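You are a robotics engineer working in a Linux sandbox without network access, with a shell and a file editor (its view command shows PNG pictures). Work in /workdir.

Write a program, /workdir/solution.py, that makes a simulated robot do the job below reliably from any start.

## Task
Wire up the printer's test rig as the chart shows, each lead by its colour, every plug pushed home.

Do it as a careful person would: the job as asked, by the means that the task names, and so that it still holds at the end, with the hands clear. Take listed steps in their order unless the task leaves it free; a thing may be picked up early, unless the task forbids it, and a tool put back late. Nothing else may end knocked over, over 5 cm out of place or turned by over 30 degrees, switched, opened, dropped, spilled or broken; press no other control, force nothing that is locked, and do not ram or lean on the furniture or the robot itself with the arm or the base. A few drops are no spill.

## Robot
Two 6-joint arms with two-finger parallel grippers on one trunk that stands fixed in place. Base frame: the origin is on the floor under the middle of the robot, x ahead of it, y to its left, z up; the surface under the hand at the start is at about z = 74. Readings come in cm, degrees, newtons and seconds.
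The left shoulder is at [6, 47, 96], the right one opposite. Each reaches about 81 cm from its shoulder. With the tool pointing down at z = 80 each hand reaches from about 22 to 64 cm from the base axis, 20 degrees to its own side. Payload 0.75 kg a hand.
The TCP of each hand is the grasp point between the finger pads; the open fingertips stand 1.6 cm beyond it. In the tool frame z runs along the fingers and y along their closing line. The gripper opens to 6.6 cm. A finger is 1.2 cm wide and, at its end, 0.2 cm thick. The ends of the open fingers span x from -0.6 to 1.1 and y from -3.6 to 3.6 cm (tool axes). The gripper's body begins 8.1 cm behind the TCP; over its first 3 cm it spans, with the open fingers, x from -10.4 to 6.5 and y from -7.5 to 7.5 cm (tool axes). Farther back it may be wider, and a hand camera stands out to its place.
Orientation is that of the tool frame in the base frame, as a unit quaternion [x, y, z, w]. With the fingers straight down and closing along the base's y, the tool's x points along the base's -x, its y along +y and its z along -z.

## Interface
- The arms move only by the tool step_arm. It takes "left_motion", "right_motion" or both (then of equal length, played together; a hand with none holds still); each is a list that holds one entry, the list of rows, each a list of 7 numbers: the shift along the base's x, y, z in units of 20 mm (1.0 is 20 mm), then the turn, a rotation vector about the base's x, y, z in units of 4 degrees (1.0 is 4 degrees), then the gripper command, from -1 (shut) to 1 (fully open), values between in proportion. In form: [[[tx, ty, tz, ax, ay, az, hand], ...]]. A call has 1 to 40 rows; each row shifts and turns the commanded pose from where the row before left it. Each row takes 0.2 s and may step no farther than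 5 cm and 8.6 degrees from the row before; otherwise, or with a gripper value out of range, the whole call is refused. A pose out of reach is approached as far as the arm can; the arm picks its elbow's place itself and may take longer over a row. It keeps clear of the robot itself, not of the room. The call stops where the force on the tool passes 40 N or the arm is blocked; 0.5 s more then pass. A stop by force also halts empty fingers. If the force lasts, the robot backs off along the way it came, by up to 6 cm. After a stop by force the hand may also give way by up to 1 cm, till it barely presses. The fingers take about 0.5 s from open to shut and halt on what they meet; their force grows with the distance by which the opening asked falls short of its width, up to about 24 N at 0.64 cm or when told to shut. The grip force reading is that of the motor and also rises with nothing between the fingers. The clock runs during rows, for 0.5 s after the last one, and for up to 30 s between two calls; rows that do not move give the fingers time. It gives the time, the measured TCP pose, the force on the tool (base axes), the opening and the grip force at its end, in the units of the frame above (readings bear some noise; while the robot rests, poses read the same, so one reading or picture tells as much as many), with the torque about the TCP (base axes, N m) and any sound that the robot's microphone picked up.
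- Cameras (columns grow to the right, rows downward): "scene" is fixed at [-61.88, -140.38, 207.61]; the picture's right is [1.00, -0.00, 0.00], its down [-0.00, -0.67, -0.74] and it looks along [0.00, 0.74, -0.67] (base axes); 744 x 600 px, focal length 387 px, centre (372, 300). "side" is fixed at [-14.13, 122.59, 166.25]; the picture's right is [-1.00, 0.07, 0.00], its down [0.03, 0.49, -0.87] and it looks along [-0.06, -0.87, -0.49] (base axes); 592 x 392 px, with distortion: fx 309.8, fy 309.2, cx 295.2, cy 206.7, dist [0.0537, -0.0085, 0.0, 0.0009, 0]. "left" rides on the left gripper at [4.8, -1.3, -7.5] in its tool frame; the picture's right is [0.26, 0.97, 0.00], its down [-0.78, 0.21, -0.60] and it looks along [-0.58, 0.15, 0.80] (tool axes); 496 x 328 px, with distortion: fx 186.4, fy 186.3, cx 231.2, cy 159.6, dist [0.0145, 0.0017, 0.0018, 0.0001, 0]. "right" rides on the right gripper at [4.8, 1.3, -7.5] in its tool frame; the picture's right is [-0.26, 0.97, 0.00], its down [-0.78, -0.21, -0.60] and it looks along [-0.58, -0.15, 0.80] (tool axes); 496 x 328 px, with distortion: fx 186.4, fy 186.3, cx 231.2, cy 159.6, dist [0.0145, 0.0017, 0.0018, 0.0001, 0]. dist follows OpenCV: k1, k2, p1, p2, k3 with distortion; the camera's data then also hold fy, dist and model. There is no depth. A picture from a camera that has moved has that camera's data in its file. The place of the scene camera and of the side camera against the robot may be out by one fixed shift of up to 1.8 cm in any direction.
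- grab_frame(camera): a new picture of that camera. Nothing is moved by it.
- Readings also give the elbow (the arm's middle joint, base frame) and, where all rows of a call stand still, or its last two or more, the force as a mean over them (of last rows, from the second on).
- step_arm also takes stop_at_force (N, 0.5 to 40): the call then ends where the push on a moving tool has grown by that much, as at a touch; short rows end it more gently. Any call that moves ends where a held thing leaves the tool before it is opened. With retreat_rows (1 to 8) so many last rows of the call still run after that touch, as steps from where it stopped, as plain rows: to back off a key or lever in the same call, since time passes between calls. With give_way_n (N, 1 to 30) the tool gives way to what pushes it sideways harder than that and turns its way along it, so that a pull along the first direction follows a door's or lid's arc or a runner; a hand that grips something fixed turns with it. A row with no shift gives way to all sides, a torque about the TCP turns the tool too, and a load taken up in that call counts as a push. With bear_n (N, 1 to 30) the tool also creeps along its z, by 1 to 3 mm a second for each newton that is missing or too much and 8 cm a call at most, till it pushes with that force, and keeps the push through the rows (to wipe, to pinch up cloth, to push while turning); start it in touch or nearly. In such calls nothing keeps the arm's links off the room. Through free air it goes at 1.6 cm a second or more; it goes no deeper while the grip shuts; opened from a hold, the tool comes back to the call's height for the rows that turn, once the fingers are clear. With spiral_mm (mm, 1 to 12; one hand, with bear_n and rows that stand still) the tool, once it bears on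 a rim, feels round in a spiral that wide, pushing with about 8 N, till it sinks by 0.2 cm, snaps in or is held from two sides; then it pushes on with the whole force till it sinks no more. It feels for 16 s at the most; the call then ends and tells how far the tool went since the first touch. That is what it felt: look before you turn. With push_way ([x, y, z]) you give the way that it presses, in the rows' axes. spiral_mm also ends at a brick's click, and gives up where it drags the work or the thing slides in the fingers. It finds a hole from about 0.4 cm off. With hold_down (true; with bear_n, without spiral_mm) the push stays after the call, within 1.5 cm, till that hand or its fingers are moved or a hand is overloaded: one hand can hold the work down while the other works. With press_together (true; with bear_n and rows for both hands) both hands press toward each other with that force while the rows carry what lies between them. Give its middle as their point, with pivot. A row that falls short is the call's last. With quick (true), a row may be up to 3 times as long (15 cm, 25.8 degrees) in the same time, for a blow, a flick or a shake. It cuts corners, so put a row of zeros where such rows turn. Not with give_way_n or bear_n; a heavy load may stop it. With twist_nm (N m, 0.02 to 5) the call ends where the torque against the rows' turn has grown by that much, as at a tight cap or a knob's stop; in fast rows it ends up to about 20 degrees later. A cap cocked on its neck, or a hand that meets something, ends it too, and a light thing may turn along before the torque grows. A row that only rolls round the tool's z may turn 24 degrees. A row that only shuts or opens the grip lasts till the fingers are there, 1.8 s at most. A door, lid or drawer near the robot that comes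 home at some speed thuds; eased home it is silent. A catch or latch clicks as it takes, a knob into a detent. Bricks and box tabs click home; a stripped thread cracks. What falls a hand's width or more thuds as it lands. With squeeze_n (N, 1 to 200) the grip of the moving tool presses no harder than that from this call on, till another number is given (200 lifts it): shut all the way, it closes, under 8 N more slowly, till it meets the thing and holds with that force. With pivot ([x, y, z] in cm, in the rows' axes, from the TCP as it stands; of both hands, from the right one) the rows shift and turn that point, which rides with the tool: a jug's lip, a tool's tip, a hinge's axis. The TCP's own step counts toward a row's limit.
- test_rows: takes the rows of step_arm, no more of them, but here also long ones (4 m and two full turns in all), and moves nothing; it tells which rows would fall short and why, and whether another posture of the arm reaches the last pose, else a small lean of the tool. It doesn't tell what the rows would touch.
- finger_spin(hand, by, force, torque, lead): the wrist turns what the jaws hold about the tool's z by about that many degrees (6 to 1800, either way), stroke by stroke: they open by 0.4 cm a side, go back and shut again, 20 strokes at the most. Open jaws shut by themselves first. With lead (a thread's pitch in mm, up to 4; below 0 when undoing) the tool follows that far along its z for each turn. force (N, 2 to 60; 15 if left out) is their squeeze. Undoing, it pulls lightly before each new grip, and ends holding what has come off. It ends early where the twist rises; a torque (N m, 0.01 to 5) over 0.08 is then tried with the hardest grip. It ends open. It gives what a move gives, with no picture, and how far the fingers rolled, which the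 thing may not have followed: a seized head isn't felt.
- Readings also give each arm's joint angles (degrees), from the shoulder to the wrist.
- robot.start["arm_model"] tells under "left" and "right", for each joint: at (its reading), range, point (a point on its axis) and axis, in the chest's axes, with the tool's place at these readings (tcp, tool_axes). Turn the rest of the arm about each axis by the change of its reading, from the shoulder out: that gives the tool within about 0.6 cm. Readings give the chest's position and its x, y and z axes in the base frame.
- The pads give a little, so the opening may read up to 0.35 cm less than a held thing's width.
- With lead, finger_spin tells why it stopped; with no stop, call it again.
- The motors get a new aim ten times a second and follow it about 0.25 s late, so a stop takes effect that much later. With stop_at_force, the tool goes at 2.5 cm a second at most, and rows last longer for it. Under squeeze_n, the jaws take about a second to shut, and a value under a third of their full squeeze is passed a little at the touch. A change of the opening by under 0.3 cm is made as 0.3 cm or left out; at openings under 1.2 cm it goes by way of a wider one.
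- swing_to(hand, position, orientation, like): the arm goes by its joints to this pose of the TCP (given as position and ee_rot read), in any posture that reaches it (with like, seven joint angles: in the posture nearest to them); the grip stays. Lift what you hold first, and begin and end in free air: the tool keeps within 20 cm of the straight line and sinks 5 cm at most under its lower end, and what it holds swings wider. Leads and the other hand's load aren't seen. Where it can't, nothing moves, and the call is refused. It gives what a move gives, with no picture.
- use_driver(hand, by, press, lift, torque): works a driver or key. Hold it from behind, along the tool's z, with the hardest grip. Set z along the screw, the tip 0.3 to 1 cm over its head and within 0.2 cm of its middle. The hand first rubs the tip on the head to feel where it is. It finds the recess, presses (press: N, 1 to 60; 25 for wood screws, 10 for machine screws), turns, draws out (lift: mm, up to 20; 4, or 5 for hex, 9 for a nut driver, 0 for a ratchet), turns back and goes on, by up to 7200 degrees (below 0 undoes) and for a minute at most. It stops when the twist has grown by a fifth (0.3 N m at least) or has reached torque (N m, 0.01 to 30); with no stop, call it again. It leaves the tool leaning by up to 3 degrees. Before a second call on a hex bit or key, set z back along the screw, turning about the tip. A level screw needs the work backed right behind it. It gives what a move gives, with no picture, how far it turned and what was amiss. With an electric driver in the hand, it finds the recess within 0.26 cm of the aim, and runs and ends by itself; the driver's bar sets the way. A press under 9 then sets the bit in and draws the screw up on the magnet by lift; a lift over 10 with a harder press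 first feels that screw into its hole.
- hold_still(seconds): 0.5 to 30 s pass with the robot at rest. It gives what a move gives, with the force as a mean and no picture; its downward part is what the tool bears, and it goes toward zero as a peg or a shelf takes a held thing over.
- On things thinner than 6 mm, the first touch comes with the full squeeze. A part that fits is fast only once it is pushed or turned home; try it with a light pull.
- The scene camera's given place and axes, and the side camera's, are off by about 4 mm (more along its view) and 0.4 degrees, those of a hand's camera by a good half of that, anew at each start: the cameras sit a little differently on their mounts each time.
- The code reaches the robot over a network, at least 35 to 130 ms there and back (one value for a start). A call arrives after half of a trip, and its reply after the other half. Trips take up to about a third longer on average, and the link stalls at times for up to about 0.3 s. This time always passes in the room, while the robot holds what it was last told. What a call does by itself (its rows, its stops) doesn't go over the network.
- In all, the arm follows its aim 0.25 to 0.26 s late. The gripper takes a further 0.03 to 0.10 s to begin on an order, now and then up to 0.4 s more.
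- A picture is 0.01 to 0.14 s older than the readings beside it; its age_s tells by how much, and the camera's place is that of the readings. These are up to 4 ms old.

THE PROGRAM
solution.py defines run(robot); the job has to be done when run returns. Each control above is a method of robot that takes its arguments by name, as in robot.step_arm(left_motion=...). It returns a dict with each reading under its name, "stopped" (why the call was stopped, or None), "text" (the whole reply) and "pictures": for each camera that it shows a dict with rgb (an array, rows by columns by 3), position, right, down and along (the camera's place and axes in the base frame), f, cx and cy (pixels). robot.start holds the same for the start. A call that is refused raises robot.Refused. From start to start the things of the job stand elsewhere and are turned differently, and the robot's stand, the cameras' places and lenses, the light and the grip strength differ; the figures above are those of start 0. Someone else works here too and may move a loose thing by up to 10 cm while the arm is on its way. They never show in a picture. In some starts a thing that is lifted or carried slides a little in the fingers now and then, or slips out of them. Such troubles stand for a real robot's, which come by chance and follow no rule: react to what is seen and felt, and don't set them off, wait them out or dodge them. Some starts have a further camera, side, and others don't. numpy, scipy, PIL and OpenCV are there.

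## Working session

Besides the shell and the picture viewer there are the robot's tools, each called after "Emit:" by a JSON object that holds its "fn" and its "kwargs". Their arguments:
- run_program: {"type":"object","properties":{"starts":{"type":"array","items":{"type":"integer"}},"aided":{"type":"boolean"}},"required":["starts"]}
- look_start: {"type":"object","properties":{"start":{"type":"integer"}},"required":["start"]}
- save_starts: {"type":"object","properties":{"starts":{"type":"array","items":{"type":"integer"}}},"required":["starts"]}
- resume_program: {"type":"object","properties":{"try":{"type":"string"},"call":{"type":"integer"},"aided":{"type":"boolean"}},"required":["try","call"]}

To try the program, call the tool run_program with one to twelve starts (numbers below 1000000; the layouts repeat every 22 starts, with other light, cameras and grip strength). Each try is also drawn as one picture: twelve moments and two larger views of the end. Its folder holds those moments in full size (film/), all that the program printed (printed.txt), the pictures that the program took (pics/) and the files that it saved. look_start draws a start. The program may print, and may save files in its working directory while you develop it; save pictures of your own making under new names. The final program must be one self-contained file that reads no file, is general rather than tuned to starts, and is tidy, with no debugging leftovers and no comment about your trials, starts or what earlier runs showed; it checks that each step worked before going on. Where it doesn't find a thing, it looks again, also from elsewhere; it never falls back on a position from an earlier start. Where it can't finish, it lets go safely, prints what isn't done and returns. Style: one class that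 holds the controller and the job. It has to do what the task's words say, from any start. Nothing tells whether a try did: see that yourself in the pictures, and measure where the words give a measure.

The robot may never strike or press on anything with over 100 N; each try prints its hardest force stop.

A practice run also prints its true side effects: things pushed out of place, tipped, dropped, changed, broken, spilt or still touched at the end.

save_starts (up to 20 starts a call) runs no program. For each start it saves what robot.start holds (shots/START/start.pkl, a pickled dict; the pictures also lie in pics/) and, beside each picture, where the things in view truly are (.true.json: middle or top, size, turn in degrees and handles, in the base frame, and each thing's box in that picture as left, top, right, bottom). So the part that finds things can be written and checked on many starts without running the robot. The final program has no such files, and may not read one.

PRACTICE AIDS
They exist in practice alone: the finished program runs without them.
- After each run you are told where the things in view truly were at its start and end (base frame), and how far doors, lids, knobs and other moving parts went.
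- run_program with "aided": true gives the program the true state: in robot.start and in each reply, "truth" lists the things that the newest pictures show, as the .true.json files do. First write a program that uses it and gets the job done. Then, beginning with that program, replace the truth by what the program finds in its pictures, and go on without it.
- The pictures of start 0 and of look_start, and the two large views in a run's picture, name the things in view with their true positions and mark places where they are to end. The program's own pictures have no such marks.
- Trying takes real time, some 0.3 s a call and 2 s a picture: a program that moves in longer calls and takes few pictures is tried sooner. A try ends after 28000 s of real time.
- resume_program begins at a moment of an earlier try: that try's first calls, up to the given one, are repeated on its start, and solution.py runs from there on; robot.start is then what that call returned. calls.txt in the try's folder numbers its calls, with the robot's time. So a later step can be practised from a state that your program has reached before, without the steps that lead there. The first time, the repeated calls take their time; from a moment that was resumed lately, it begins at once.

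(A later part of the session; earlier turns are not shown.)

View /workdir/v/a.png

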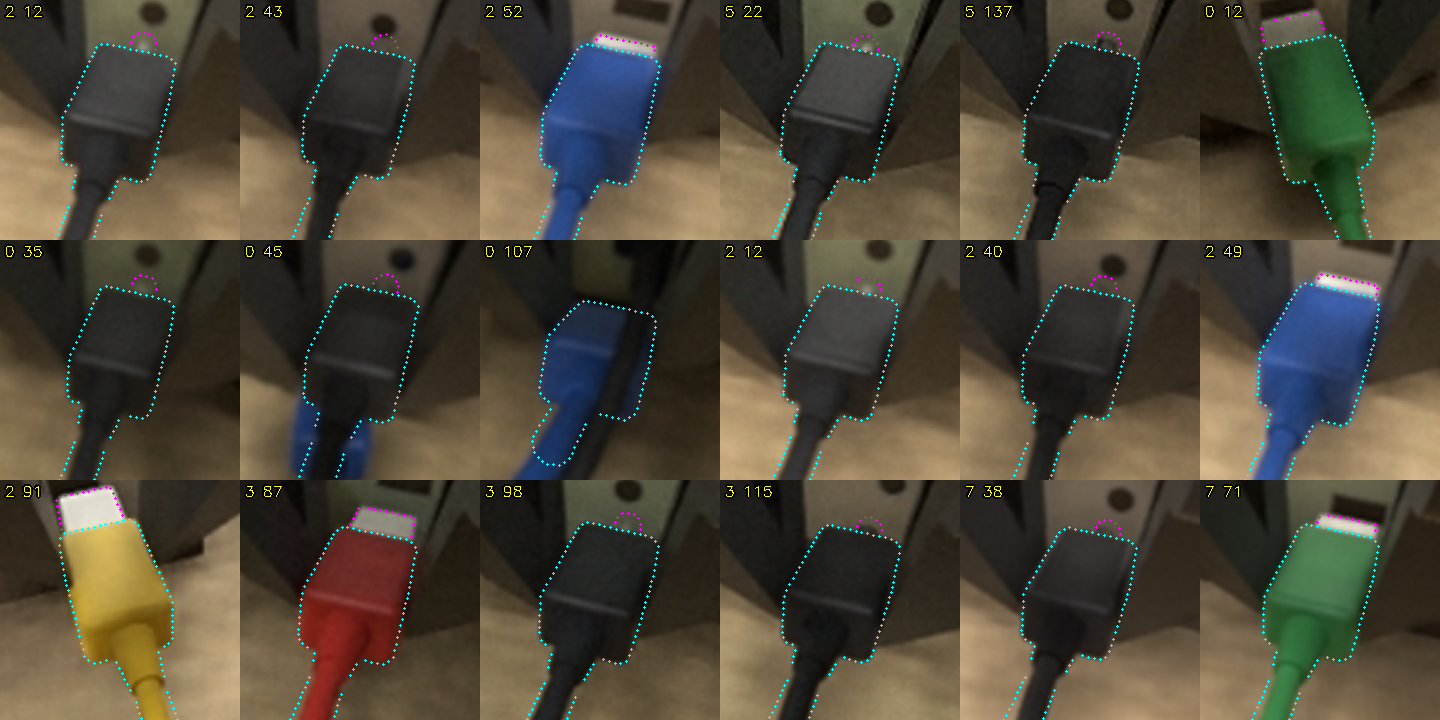

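```bash
cd /workdir && wc -l src/* dev/*.py && cat src/a_head.py src/b_geo.py
```

```text
    55 src/a_head.py
   178 src/b_geo.py
    93 src/c_rig.py
   111 src/d_plug.py
    59 src/e_plan.py
   205 src/f_cls.py
   225 src/g_job.py
    44 dev/base.py
    41 dev/ctl.py
    18 dev/e1.py
    13 dev/e2.py
    28 dev/e3.py
    18 dev/e4.py
    35 dev/e5.py
    10 dev/e6.py
    13 dev/e7.py
    30 dev/e8.py
     5 dev/e9.py
    12 dev/fing.py
    16 dev/fing2.py
    33 dev/fing3.py
    21 dev/geo.py
    36 dev/joint.py
    19 dev/kin.py
    43 dev/kin2.py
    12 dev/lay.py
    46 dev/lib.py
    23 dev/mont.py
    12 dev/reach.py
   101 dev/rigfit.py
    35 dev/rough.py
    11 dev/show.py
    12 dev/showlog.py
    59 dev/spy.py
    23 dev/stiff.py
    14 dev/stiff2.py
    28 dev/t_ba.py
    11 dev/t_col.py
    24 dev/t_det.py
    20 dev/t_err.py
    32 dev/t_err2.py
     7 dev/t_err3.py
    11 dev/t_find.py
     7 dev/t_fing.py
    33 dev/t_fing2.py
    33 dev/t_fing3.py
    17 dev/t_held.py
    20 dev/t_lag.py
     9 dev/t_mnt.py
    10 dev/t_plug.py
    26 dev/t_plug2.py
    11 dev/t_reach.py
     9 dev/t_res.py
    16 dev/t_sag.py
    15 dev/t_sag2.py
    10 dev/t_start.py
  2058 total
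"""Wire up the printer's test rig: every lead into the two sockets that the chart gives it.

Lengths are in cm and angles in radians unless a name says degrees. Poses are 4 x 4 matrices.
The rig frame has its origin on the bench under the middle of the controller's front, with x
into the rig, y to the left and z up. A plug's frame sits in the middle of its body, with x
toward its metal tip. A twist is a shift and a rotation vector, both in the parent's axes.
"""
from collections import Counter
from functools import partial
from itertools import product
from types import SimpleNamespace

import cv2
import numpy as np
from scipy.spatial.transform import Rotation

DEG = np.pi / 180
SIDES = {'left': 1, 'right': -1}

# The rig: place along its front and shape of each socket, and the boxes on its plank.
SOCKETS = {
    '24 V SUPPLY': (28.0, 'round'), 'X MOTOR': (18.0, 'flat'), 'POWER': (8.5, 'round'),
    'X': (5.1, 'flat'), 'Y': (1.7, 'flat'), 'E': (-1.7, 'flat'), 'HEAT': (-5.1, 'tall'),
    'FAN PORT': (-8.5, 'tall'), 'E MOTOR': (-16.0, 'flat'), 'HEATER': (-23.0, 'tall'),
    'FAN': (-30.0, 'tall')}
CHART = {
    'black': ('24 V SUPPLY', 'POWER'), 'blue': ('X MOTOR', 'X'), 'green': ('E', 'E MOTOR'),
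    'red': ('HEAT', 'HEATER'), 'yellow': ('FAN PORT', 'FAN')}
HOLES = {'round': (0.66, 0.66), 'flat': (1.38, 0.62), 'tall': (1.35, 0.97)}
BOXES = [(0.0, 21.87, 5.74, 6.0), (28.0, 8.92, 5.74, 6.0)] + [
    (y, 4.9, 5.14, 2.2) for y in (18.0, -16.0, -23.0, -30.0)]  # middle, width, top, depth
PLANK_TOP, PLANK_END, SOCKET_HEIGHT = 1.3, 33.5, 3.4
SEARCH_ORIGIN = np.array([50.0, 0.0, 74.0])  # middle of the area searched for the rig

# The arms: the joints that exist, their stiffness (N m / rad), their dead band from friction,
# how far they sag for each cm of lever, and how far their readings may be out.
JOINTS = [0, 1, 3, 4, 5, 6]
STIFFNESS = np.array([58.0, 300.0, 260.0, 52.0, 118.0, 20.0])
DEAD_BAND = np.array([0.2, 0.72, 0.5, 0.15, 0.15, 0.2]) * DEG
SAG = np.array([0.0, 2.45, 0.9, 1.1, 2.7, 0.0]) * DEG / 100
JOINT_ERROR = np.array([0.6, 0.4, 0.4, 1.8, 1.3, 2.4]) * DEG
SHOULDER_ERROR = np.r_[0.5, 0.3, 0.2, np.full(3, 0.25 * DEG)]
TOOL_ERROR = np.r_[0.1, 0.1, 0.2, np.full(3, 0.25 * DEG)]
DRIFT = np.r_[np.full(3, 0.06), np.full(3, 0.2 * DEG)]

OPEN = 6.6  # the gripper's full opening

# One finger as convex parts in the tool frame, with y counted outward from its pad.
FINGER = [
    [(0.78, 0.0, 1.64), (-0.2, 0.0, 1.64), (0.78, 0.21, 1.64), (-0.2, 0.21, 1.64),
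     (1.83, 0.6, -3.6), (1.83, 2.48, -3.6), (-2.77, 0.72, -5.3), (-2.7, 2.6, -5.3)],
    [(x, y, z) for x, z in ((1.8, -3.8), (2.35, -4.3), (2.55, -4.9), (2.35, -5.6), (1.6, -5.9))
     for y in (0.65, 2.85)],
    [(x, y, z) for x, z in ((1.6, -5.7), (1.6, -7.6), (-2.6, -5.7), (-2.0, -8.0))
     for y in (0.78, 2.7)]]


# ---------------------------------------------------------------- poses and arm kinematics

def pose(position, rotation=np.eye(3)):
    result = np.eye(4)
    result[:3, :3], result[:3, 3] = rotation, position
    return result


def turn(axes, *angles):
    return Rotation.from_euler(axes, angles if len(angles) > 1 else angles[0]).as_matrix()


def moved(start, twist):
    """The pose shifted by twist[:3] and turned about its own origin by twist[3:]."""
    twist = np.r_[twist, 0.0, 0.0, 0.0]
    return pose(start[:3, 3] + twist[:3], cv2.Rodrigues(twist[3:6])[0] @ start[:3, :3])


def twist_to(goal, start):
    spin = Rotation.from_matrix(goal[:3, :3] @ start[:3, :3].T).as_rotvec()
    return np.r_[goal[:3, 3] - start[:3, 3], spin]


def inverse(frame):
    return pose(-frame[:3, 3] @ frame[:3, :3], frame[:3, :3].T)


def apply(frame, points):
    return np.asarray(points, float) @ frame[:3, :3].T + frame[:3, 3]


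def hand_pose(position, pitch, yaw=0.0):
    """Fingers down, then tipped forward by pitch, closing across the direction yaw."""
    return pose(position, turn('ZY', yaw, np.pi - pitch))


def forward(model, angles):
    """Tool pose in the chest's frame and its Jacobian."""
    frame, points, axes = np.eye(4), [], []
    for joint, angle in zip(JOINTS, angles):
        point, axis = np.array(model['point'][joint]), np.array(model['axis'][joint])
        points.append(apply(frame, point))
        axes.append(frame[:3, :3] @ axis)
        spin = cv2.Rodrigues(axis * (angle - model['at'][joint] * DEG))[0]
        frame = frame @ pose(point - spin @ point, spin)
    frame = frame @ pose(model['tcp'], np.transpose(model['tool_axes']))
    return frame, np.c_[np.cross(axes, frame[:3, 3] - points), axes].T


def solve_joints(kinematics, goal, angles):
    """Joint angles for a tool pose, found from the given ones, and whether they reach it."""
    for _ in range(25):
        tool, jacobian = kinematics(angles)[:2]
        step = np.linalg.lstsq(jacobian, twist_to(goal, tool), rcond=None)[0]
        size = np.abs(step).max()
        if size < 1e-3:
            return angles + step, True
        angles = angles + step * min(1.0, 0.3 / size)
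    return angles, False


# ---------------------------------------------------------------- cameras and edge fitting

def project(picture, points):
    """Pixels of points that are given in the camera's frame."""
    depth = np.maximum(points[..., 2], 0.3)
    x, y = points[..., 0] / depth, points[..., 1] / depth
    k1, k2, p1, p2, k3 = picture.get('dist', np.zeros(5))
    r = np.minimum(x * x + y * y, 4.0)
    gain = 1 + r * (k1 + r * (k2 + r * k3))
    u = x * gain + 2 * p1 * x * y + p2 * (r + 2 * x * x)
    v = y * gain + 2 * p2 * x * y + p1 * (r + 2 * y * y)
    return np.stack([picture['f'] * u + picture['cx'],
                     picture.get('fy', picture['f']) * v + picture['cy']], -1)


def sample(image, pixels, outside=None):
    pixels = pixels.astype(np.float32)
    border = cv2.BORDER_REPLICATE if outside is None else cv2.BORDER_CONSTANT
    return cv2.remap(image, pixels[..., 0], pixels[..., 1], cv2.INTER_LINEAR,
                     borderMode=border, borderValue=outside or 0)


def fingers(gap, count=len(FINGER)):
    return [(np.array(part) + (0, gap / 2, 0)) * (1, side, 1)
            for side in (1, -1) for part in FINGER[:count]]


def cover(picture, to_camera, parts, grow=0):
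    """Mask of the pixels that convex parts cover."""
    mask = np.zeros(picture['rgb'].shape[:2], np.uint8)
    for part in parts:
        pixels = np.rint(project(picture, apply(to_camera, part))).astype(np.int32)
        cv2.fillConvexPoly(mask, cv2.convexHull(pixels), 1)
    return cv2.dilate(mask, cv2.getStructuringElement(cv2.MORPH_ELLIPSE, (2 * grow + 1,) * 2))


def in_sight(hidden, pixels):
    size = np.array(hidden.shape[::-1])
    column, row = np.clip(np.rint(pixels), 0, size - 1).astype(int).T
    return ((pixels > 4) & (pixels < size - 5)).all(-1) & (hidden[row, column].T == 0)


def outline(picture, to_camera, parts, step=2.0):
    """Points on the silhouette of convex parts, their pixels and the outward normals there."""
    rings = []
    for part in parts:
        pixels = project(picture, apply(to_camera, part))
        order = cv2.convexHull(pixels.astype(np.float32), returnPoints=False)[:, 0]
        order = np.r_[order, order[0]]
        along = np.diff(pixels[order], axis=0)
        length = np.hypot(*along.T) + 1e-9
        rings.append((part[order], pixels[order[:-1]], along[:, ::-1] * (1, -1) / length[:, None],
                      np.r_[0, np.cumsum(length)]))
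    found = []
    for ring in rings:
        corners, _, normals, arc = ring
        at = np.arange(step / 2, arc[-1], step)
        points = np.stack([np.interp(at, arc, column) for column in corners.T], 1)
        pixels = project(picture, apply(to_camera, points))
        keep = np.ones(len(at), bool)
        for other in rings:
            if other is not ring:
                keep &= ((pixels[:, None] - other[1]) * other[2]).sum(2).max(1) > 1.0
        found.append((points[keep], pixels[keep], normals[np.searchsorted(arc, at) - 1][keep]))
    return [np.concatenate(column) for column in zip(*found)]


def nearest_steps(image, pixels, normals, reach):
    """How far along each normal the image steps up, and how clear that step is (0 to 1)."""
    places = np.arange(-reach - 1.5, reach + 1.6, 0.5)
    values = sample(image, pixels[:, None] + normals[:, None] * places[:, None])
    rise = values[:, 4:] - values[:, :-4]
    share = (rise / (values[:, 4:] + values[:, :-4] + 20))[:, 1:-1]
    places = places[3:-3]
    peak = (rise[:, 1:-1] >= rise[:, 2:]) & (rise[:, 1:-1] > rise[:, :-2])
    score = peak * share * np.exp(-0.5 * (places / reach) ** 2)
    best, rows = score.argmax(1), np.arange(len(pixels))
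    before, middle, after = (rise[rows, best + k] for k in range(3))
    fine = 0.25 * (after - before) / np.maximum(2 * middle - before - after, 1e-3)
    return places[best] + np.clip(fine, -0.3, 0.3), np.clip((score.max(1) - 0.02) / 0.08, 0, 1)


def slopes(picture, place, twist, points):
    """Change of the points' pixels with each of the twist's six parts."""
    pixels = project(picture, apply(place(twist), points))
    return np.stack([project(picture, apply(place(twist + step), points)) - pixels
                     for step in np.eye(6) * 1e-3], -1) * 1e3


def fit_edges(picture, image, place, edges, spread, reaches, twist=np.zeros(6)):
    """Fit a model's edges to the steps of an image.

    place(twist) is the model's pose in the camera's frame, spread the twist's covariance and
    edges(pose) gives points, pixels, normals toward the bright side and weights. A seventh
    unknown takes up the glare that shifts all edges toward their dark side.
    """
    prior = np.zeros((7, 7))
    prior[:6, :6], prior[6, 6] = np.linalg.inv(spread), 0.3 ** -2
    state = np.r_[twist, 0.0]
    for reach in reaches:
        points, pixels, normals, weights = edges(place(state[:6]))
        if len(points) < 8:
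            return SimpleNamespace(twist=twist, share=0.0, count=0)
        found, clear = nearest_steps(image, pixels + normals * state[6], normals, reach)
        jacobian = np.einsum('nk,nkj->nj', normals, slopes(picture, place, state[:6], points))
        jacobian = np.c_[jacobian, np.ones(len(points))]
        step = np.zeros(7)
        for _ in range(6):
            trust = 4 * weights * clear / (1 + ((found - jacobian @ step) * 4 / reach) ** 2)
            seen = jacobian.T @ (jacobian * trust[:, None])
            step = np.linalg.solve(seen + prior, jacobian.T @ (trust * found) - prior @ state)
        state = state + step
    good = (np.abs(found - jacobian @ step) < 0.8) & (clear > 0.25)
    return SimpleNamespace(twist=state[:6], spread=np.linalg.inv(seen + prior)[:6, :6],
                           share=np.average(good, weights=weights), count=good.sum())
```

```bash
cd /workdir && cat src/c_rig.py src/d_plug.py src/e_plan.py
```

```text
# ---------------------------------------------------------------- the rig in a picture

def rig_edge_table():
    """Rows of point, direction, bright side, weight, and from which side and how far it shows."""
    rows = []

    def line(start, end, count, bright, weight, side=0, margin=0):
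        start, span = np.array(start, float), np.subtract(end, start)
        for part in (np.arange(count) + 0.5) / count:
            rows.append([*(start + span * part), *span, *bright, weight, side, margin])

    line((0.03, -33, 0), (0.03, 33, 0), 66, (0, 0, -1), 0.5)
    for side in (1, -1):
        line((0, side * PLANK_END, 0.2), (0, side * PLANK_END, 1), 2, (0, side, 0), 0.7, -side)
    for y, width, top, depth in BOXES:
        for z, weight in ((PLANK_TOP, 1.0), (top, 0.4)):
            line((0, y - width / 2 + 0.3, z), (0, y + width / 2 - 0.3, z), round(width * 1.3),
                 (0, 0, 1), weight)
        for side in (1, -1):
            edge = y + side * width / 2
            line((0, edge, 1.4), (0, edge, 3.4), 4, (0, -side, 0), 1.0, -side)
            line((0.3, edge, PLANK_TOP), (depth, edge, PLANK_TOP), 4, (0, 0, 1), 0.7, side, 2)
    for y, shape in SOCKETS.values():
        middle, half = np.array([-0.07, y, SOCKET_HEIGHT]), np.r_[0, HOLES[shape]] / 2
        for angle in np.arange(0, 360, 45 if shape == 'round' else 90) * DEG:
            out = np.array([0, np.cos(angle), np.sin(angle)])
            along = np.cross((1, 0, 0), out) * half * 0.75
            line(middle + out * half - along, middle + out * half + along,
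                 1 if shape == 'round' else 3, out, 1.0)
    return np.array(rows)


RIG_EDGES = rig_edge_table()
RIG_BLOCKS = np.array([[(0.05, y - width / 2 + 0.05, 0), (7, y + width / 2 - 0.05, top - 0.05)]
                       for y, width, top, _ in BOXES])


def rig_edges(view, to_camera):
    """The rig's edges that the camera can see."""
    picture, eye = view.picture, inverse(to_camera)[:3, 3]
    table = RIG_EDGES[RIG_EDGES[:, 10] * (eye[1] - RIG_EDGES[:, 1]) >= RIG_EDGES[:, 11]]
    local = apply(to_camera, table[:, :3])
    cuts = (RIG_BLOCKS - table[:, None, None, :3]) / (eye - table[:, :3] + 1e-9)[:, None, None]
    behind = (np.maximum(cuts.min(2).max(2), 0) < cuts.max(2).min(2)).any(1)
    table = table[(local[:, 2] > 2) & (np.linalg.norm(local, axis=1) < 48) & ~behind
                  & in_sight(view.hidden, project(picture, local))]
    pixels, along, bright = (project(picture, apply(to_camera, table[:, :3] + 0.01 * step))
                             for step in (0, table[:, 3:6], table[:, 6:9]))
    normals = (along - pixels)[:, ::-1] * (1, -1)
    normals *= (np.sign((normals * (bright - pixels)).sum(1)) / np.hypot(*normals.T))[:, None]
    return table[:, :3], pixels, normals, table[:, 9]


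def rig_guesses(view, place, spread):
    """Twists under which the rig's edges roughly meet the picture's."""
    reach, pad = 24, 26
    rise = np.stack(np.gradient(cv2.GaussianBlur(np.log(view.grey + 15), (0, 0), 1.5))[::-1], -1)
    rise *= ((view.hidden == 0) / (np.linalg.norm(rise, axis=2) + 0.03))[..., None]
    rise = np.pad(rise, ((pad, pad), (pad, pad), (0, 0))).astype(np.float32)
    windows = np.lib.stride_tricks.sliding_window_view(rise, (2 * reach + 1,) * 2, (0, 1))
    trials = []
    for twist in np.random.default_rng(0).multivariate_normal(np.zeros(6), spread, 400):
        points, pixels, normals, weights = rig_edges(view, place(twist))
        if len(points) >= 30:
            column, row = np.rint(pixels + pad - reach).astype(int).T
            score = np.tensordot((normals * weights[:, None]).astype(np.float32),
                                 windows[row, column, :, ::2, ::2], 2)
            shift = np.array(np.unravel_index(score.argmax(), score.shape))[::-1] * 2 - reach
            trials.append((score.max(), twist, points, pixels + shift))
    yield np.zeros(6)
    for _, twist, points, goal in sorted(trials, key=lambda trial: -trial[0])[:8]:
        for _ in range(3):
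            jacobian = slopes(view.picture, place, twist, points).reshape(-1, 6)
            miss = (goal - project(view.picture, apply(place(twist), points))).ravel()
            twist = np.linalg.solve(jacobian.T @ jacobian + 50 * np.linalg.inv(spread),
                                    jacobian.T @ (miss + jacobian @ twist))
        yield twist


def fit_mount(view, camera):
    """The twist from a camera's given pose in the tool frame to the one that the fingers show."""
    def edges(to_camera):
        found = outline(view.picture, to_camera, fingers(OPEN, 1))
        near_tip = found[0][:, 2] > -2.2
        return *(column[near_tip] for column in found), np.ones(near_tip.sum())

    spread = np.r_[np.full(3, 0.25), np.full(3, 0.3 * DEG)]
    fits = [fit_edges(view.picture, view.grey, lambda twist: inverse(moved(camera, twist)), edges,
                      np.diag(spread ** 2), (9, 6, 4, 3, 2, 2), np.array([x, y, z, 0, 0, 0]))
            for x, y, z in product((0, -0.3, 0.3), (0, -0.3, 0.3), (-0.2, 0.2))]
    return max(fits, key=lambda fit: fit.share - 0.005 * np.sum((fit.twist / spread) ** 2))


# ---------------------------------------------------------------- plugs in a picture

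def block(start, end, width, height, bevel=0.0):
    corners = np.array(list(product((-1, 1), repeat=3)))
    half = np.array([end - start, width, height]) / 2
    return np.vstack([corners * (half - bevel * cut) for cut in 1 - np.eye(3)]) + (
        (start + end) / 2, 0, 0)


def rod(*rings):
    return np.array([(x, radius * np.cos(angle), radius * np.sin(angle))
                     for x, radius in rings for angle in np.arange(0, 360, 30) * DEG])


BODY = block(-1.19, 1.19, 1.58, 1.2, 0.14)
SLEEVE, STUB = rod((-1.2, 0.41), (-2.2, 0.27)), rod((-2.2, 0.25), (-3.4, 0.25))
TIPS = {'round': rod((1.2, 0.275), (2.2, 0.275)), 'flat': block(1.2, 2.1, 1.2, 0.45),
        'tall': block(1.2, 2.5, 1.2, 0.8)}
TIP = {colour: TIPS[SOCKETS[ends[0]][1]] for colour, ends in CHART.items()}
LEAD_LENGTH = 39.0  # from the middle of one plug to the middle of the other
CELL, STENCIL = 0.125, 34
MAP = np.dstack(np.meshgrid(np.arange(-30, 0.1, CELL), np.arange(-50, 50, CELL), 0, indexing='ij'))
LYING = np.diag(np.r_[0.3, 0.3, 0.05, 2 * DEG, 2 * DEG, 8 * DEG] ** 2)
RESTING = np.diag(np.r_[0.4, 0.4, 0.1, 4 * DEG, 4 * DEG, 8 * DEG] ** 2)
HELD = np.diag(np.r_[0.12, 0.06, 0.1, 2 * DEG, 3 * DEG, 2 * DEG] ** 2)
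CARRY_HEIGHT, ROUNDS = 5.6, 16
TINTS = {'blue': (1, 0, -1, 160), 'green': (0.75, -1.5, 0.75, 160), 'red': (-1, 1, 0, 160),
         'yellow': (0, -1, 1, 160), 'black': (0.45, 0.35, 0.2, 0)}


def contrast(view, colour):
    """An image in which things of this colour are dark."""
    return np.maximum(cv2.transform(view.rgb, np.float32([TINTS[colour]])), 0)


def fit_plug(view, colour, guess, spread, reaches=(5, 4, 3, 2, 2)):
    """Fit a plug's outline. The guess and the twist's spread are in the rig frame."""
    def edges(to_camera):
        points, pixels, normals = outline(view.picture, to_camera, [BODY, SLEEVE, STUB])
        keep = (points[:, 0] > -2.15) & in_sight(view.hidden, pixels)
        return points[keep], pixels[keep], normals[keep], np.full(keep.sum(), 0.6)

    fit = fit_edges(view.picture, contrast(view, colour),
                    lambda twist: view.to_camera @ moved(guess, twist), edges, spread, reaches)
    fit.pose = moved(guess, fit.twist)
    return fit


def from_above(view, image, height, outside=0):
    """An image of the view laid onto the map of the bench at a height."""
    local = apply(view.to_camera, MAP + (0, 0, height)).astype(np.float32)
    pixels = project(view.picture, local)
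    eye = inverse(view.to_camera)[:3, 3]
    pixels[(local[..., 2] < 3) | (np.linalg.norm(local, axis=2) > 2.1 * eye[2])] = -9
    return sample(image, pixels, outside)


def colour_maps(view):
    """For each colour a map of the bench: 1 where it shows, -1 where not, 0 where hidden."""
    seen = (view.hidden == 0).astype(np.float32)
    red, green, blue = np.log(view.rgb + 8).transpose(2, 0, 1)
    features = np.dstack([red - green, green - blue, green])
    bench = from_above(view, np.dstack([features, seen]), 0)[::4, ::4]
    features -= np.median(bench[bench[..., 3] > 0.9, :3], 0)
    warm, lemon, light = features.transpose(2, 0, 1)
    margins = {
        'blue': np.minimum(-warm - lemon - 0.75, -lemon - 0.4),
        'green': np.minimum(-warm - 0.27, lemon + 0.2),
        'red': np.minimum(warm - 0.16 + 0.2 * np.minimum(light, 0), warm - lemon),
        'yellow': lemon - np.abs(warm) * 0.6 - 0.2 + 0.2 * np.minimum(light, 0),
        'black': np.minimum((-light - 0.4) / 2, 0.27 - np.abs(warm + 0.14) - np.abs(lemon + 0.22))}
    return {colour: from_above(view, np.clip(margin * 16, -1, 1) * seen, 0.6)
            for colour, margin in margins.items()}


def stencil(eye, plug):
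    """Weights that match a plug's shadow on the map, as cast from the eye."""
    weights = np.zeros((2 * STENCIL + 1,) * 2, np.float32)
    for part, weight in ((STUB, 1.5), (SLEEVE, 2.0), (BODY, 1.0)):
        points = apply(plug, part)
        shadow = eye + (points - eye) * ((0.6 - eye[2]) / (points[:, 2:] - eye[2]))
        cells = np.rint((shadow - plug[:3, 3])[:, 1::-1] / CELL + STENCIL).astype(np.int32)
        cv2.fillConvexPoly(weights, cv2.convexHull(cells), weight)
    inside = (weights > 0).astype(np.uint8)
    ring = cv2.dilate(inside, cv2.getStructuringElement(cv2.MORPH_ELLIPSE, (7, 7))) - inside
    return (weights / weights.sum() - ring / ring.sum()).astype(np.float32) / 2


def find_plugs(view, colour, shows):
    """The plugs of a colour that lie in a view, with a score from 0 to 1 for each."""
    eye, found = inverse(view.to_camera)[:3, 3], []
    thick = cv2.blur(shows, (9, 9)) > 0.7
    padded = np.pad(shows, STENCIL + 4)
    yaws = np.arange(-180, 180, 10) * DEG
    for column, row, width, height, _ in cv2.connectedComponentsWithStats(np.uint8(thick))[2][1:]:
        if max(width, height) * CELL > 7:
            continue
        middle = MAP[row + height // 2, column + width // 2] + (0, 0, 0.6)
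        window = padded[row:, column:][:height + 2 * STENCIL + 8, :width + 2 * STENCIL + 8]
        scores = np.array([cv2.matchTemplate(window, stencil(eye, pose(middle, turn('Z', yaw))),
                                             cv2.TM_CCORR) for yaw in yaws])
        while scores.max() > 0.5:
            index, down, across = np.unravel_index(scores.argmax(), scores.shape)
            place = MAP[row, column] + ((down - 4) * CELL, (across - 4) * CELL, 0.6)
            fit = fit_plug(view, colour, pose(place, turn('Z', yaws[index])), LYING)
            found.append(SimpleNamespace(colour=colour, pose=fit.pose, match=scores.max(), fit=fit,
                                         score=(scores.max() + fit.share) / 2))
            scores[:, max(down - 10, 0):down + 11, max(across - 10, 0):across + 11] = 0
    return found


# ---------------------------------------------------------------- poses of the job

def heading(frame):
    return np.arctan2(frame[1, 0], frame[0, 0])


def lying(position, yaw=0.0):
    return pose((*position[:2], 0.6), turn('Z', yaw))


def upright(plug):
    """The pose without its roll."""
    return pose(plug[:3, 3], turn('ZY', heading(plug), -np.arcsin(plug[2, 0])))


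def gripped(plug):
    """A plug's pose in the tool frame once the closing fingers have squared and centred it."""
    return pose(plug[:3, 3] * (1, 0, 1), turn('Y', np.arctan2(-plug[2, 0], plug[0, 0])))


def at_socket(socket, depth=None):
    """A plug's pose with its tip that deep in a socket; pushed home if no depth is given."""
    y, shape = SOCKETS[socket]
    return pose((-1.25 if depth is None else depth - TIPS[shape][:, 0].max(), y, SOCKET_HEIGHT))


def grip_pose(pitch):
    """The tool in a plug's frame, with the fingertips low beside the middle of its body."""
    tool = hand_pose((0, 0, 0), pitch)
    tip = apply(tool, FINGER[0][:2])
    return moved(tool, (-0.1 - tip[:, 0].mean(), 0, -0.48 - tip[:, 2].min()))


def cable_path(first, second):
    """Roughly where a lead's cable runs between its plugs."""
    share = np.linspace(0, 1, 30)[:, None]
    blend = np.hstack([count * share ** k * (1 - share) ** (3 - k)
                       for k, count in enumerate((1, 3, 3, 1))])
    for handle in range(26, 0, -2):
        path = blend @ np.r_[apply(first, [(0, 0, 0), (-handle, 0, 0)]),
                             apply(second, [(-handle, 0, 0), (0, 0, 0)])]
        if np.linalg.norm(np.diff(path, axis=0), axis=1).sum() < LEAD_LENGTH:
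            break
    return path


def burial(path, plug):
    """How much a cable along a path would be in the way of gripping a plug."""
    distance = np.linalg.norm(path[:, :2] - plug[:2, 3], axis=1).min()
    return np.exp(-(distance / 2.6) ** 4) * np.interp(plug[0, 3], (-14, -6), (1.0, 2.5))


def clutter(maps, plug, along, across):
    """The share of a patch of bench, given in a plug's frame, that the maps show as taken."""
    patch = np.dstack(np.meshgrid(np.linspace(*along, 12), np.linspace(*across, 12), 0))
    cells = (apply(plug, patch) - MAP[0, 0])[..., 1::-1] / CELL
    return sum((sample(shows, cells) > 0).mean() for shows in maps)
```

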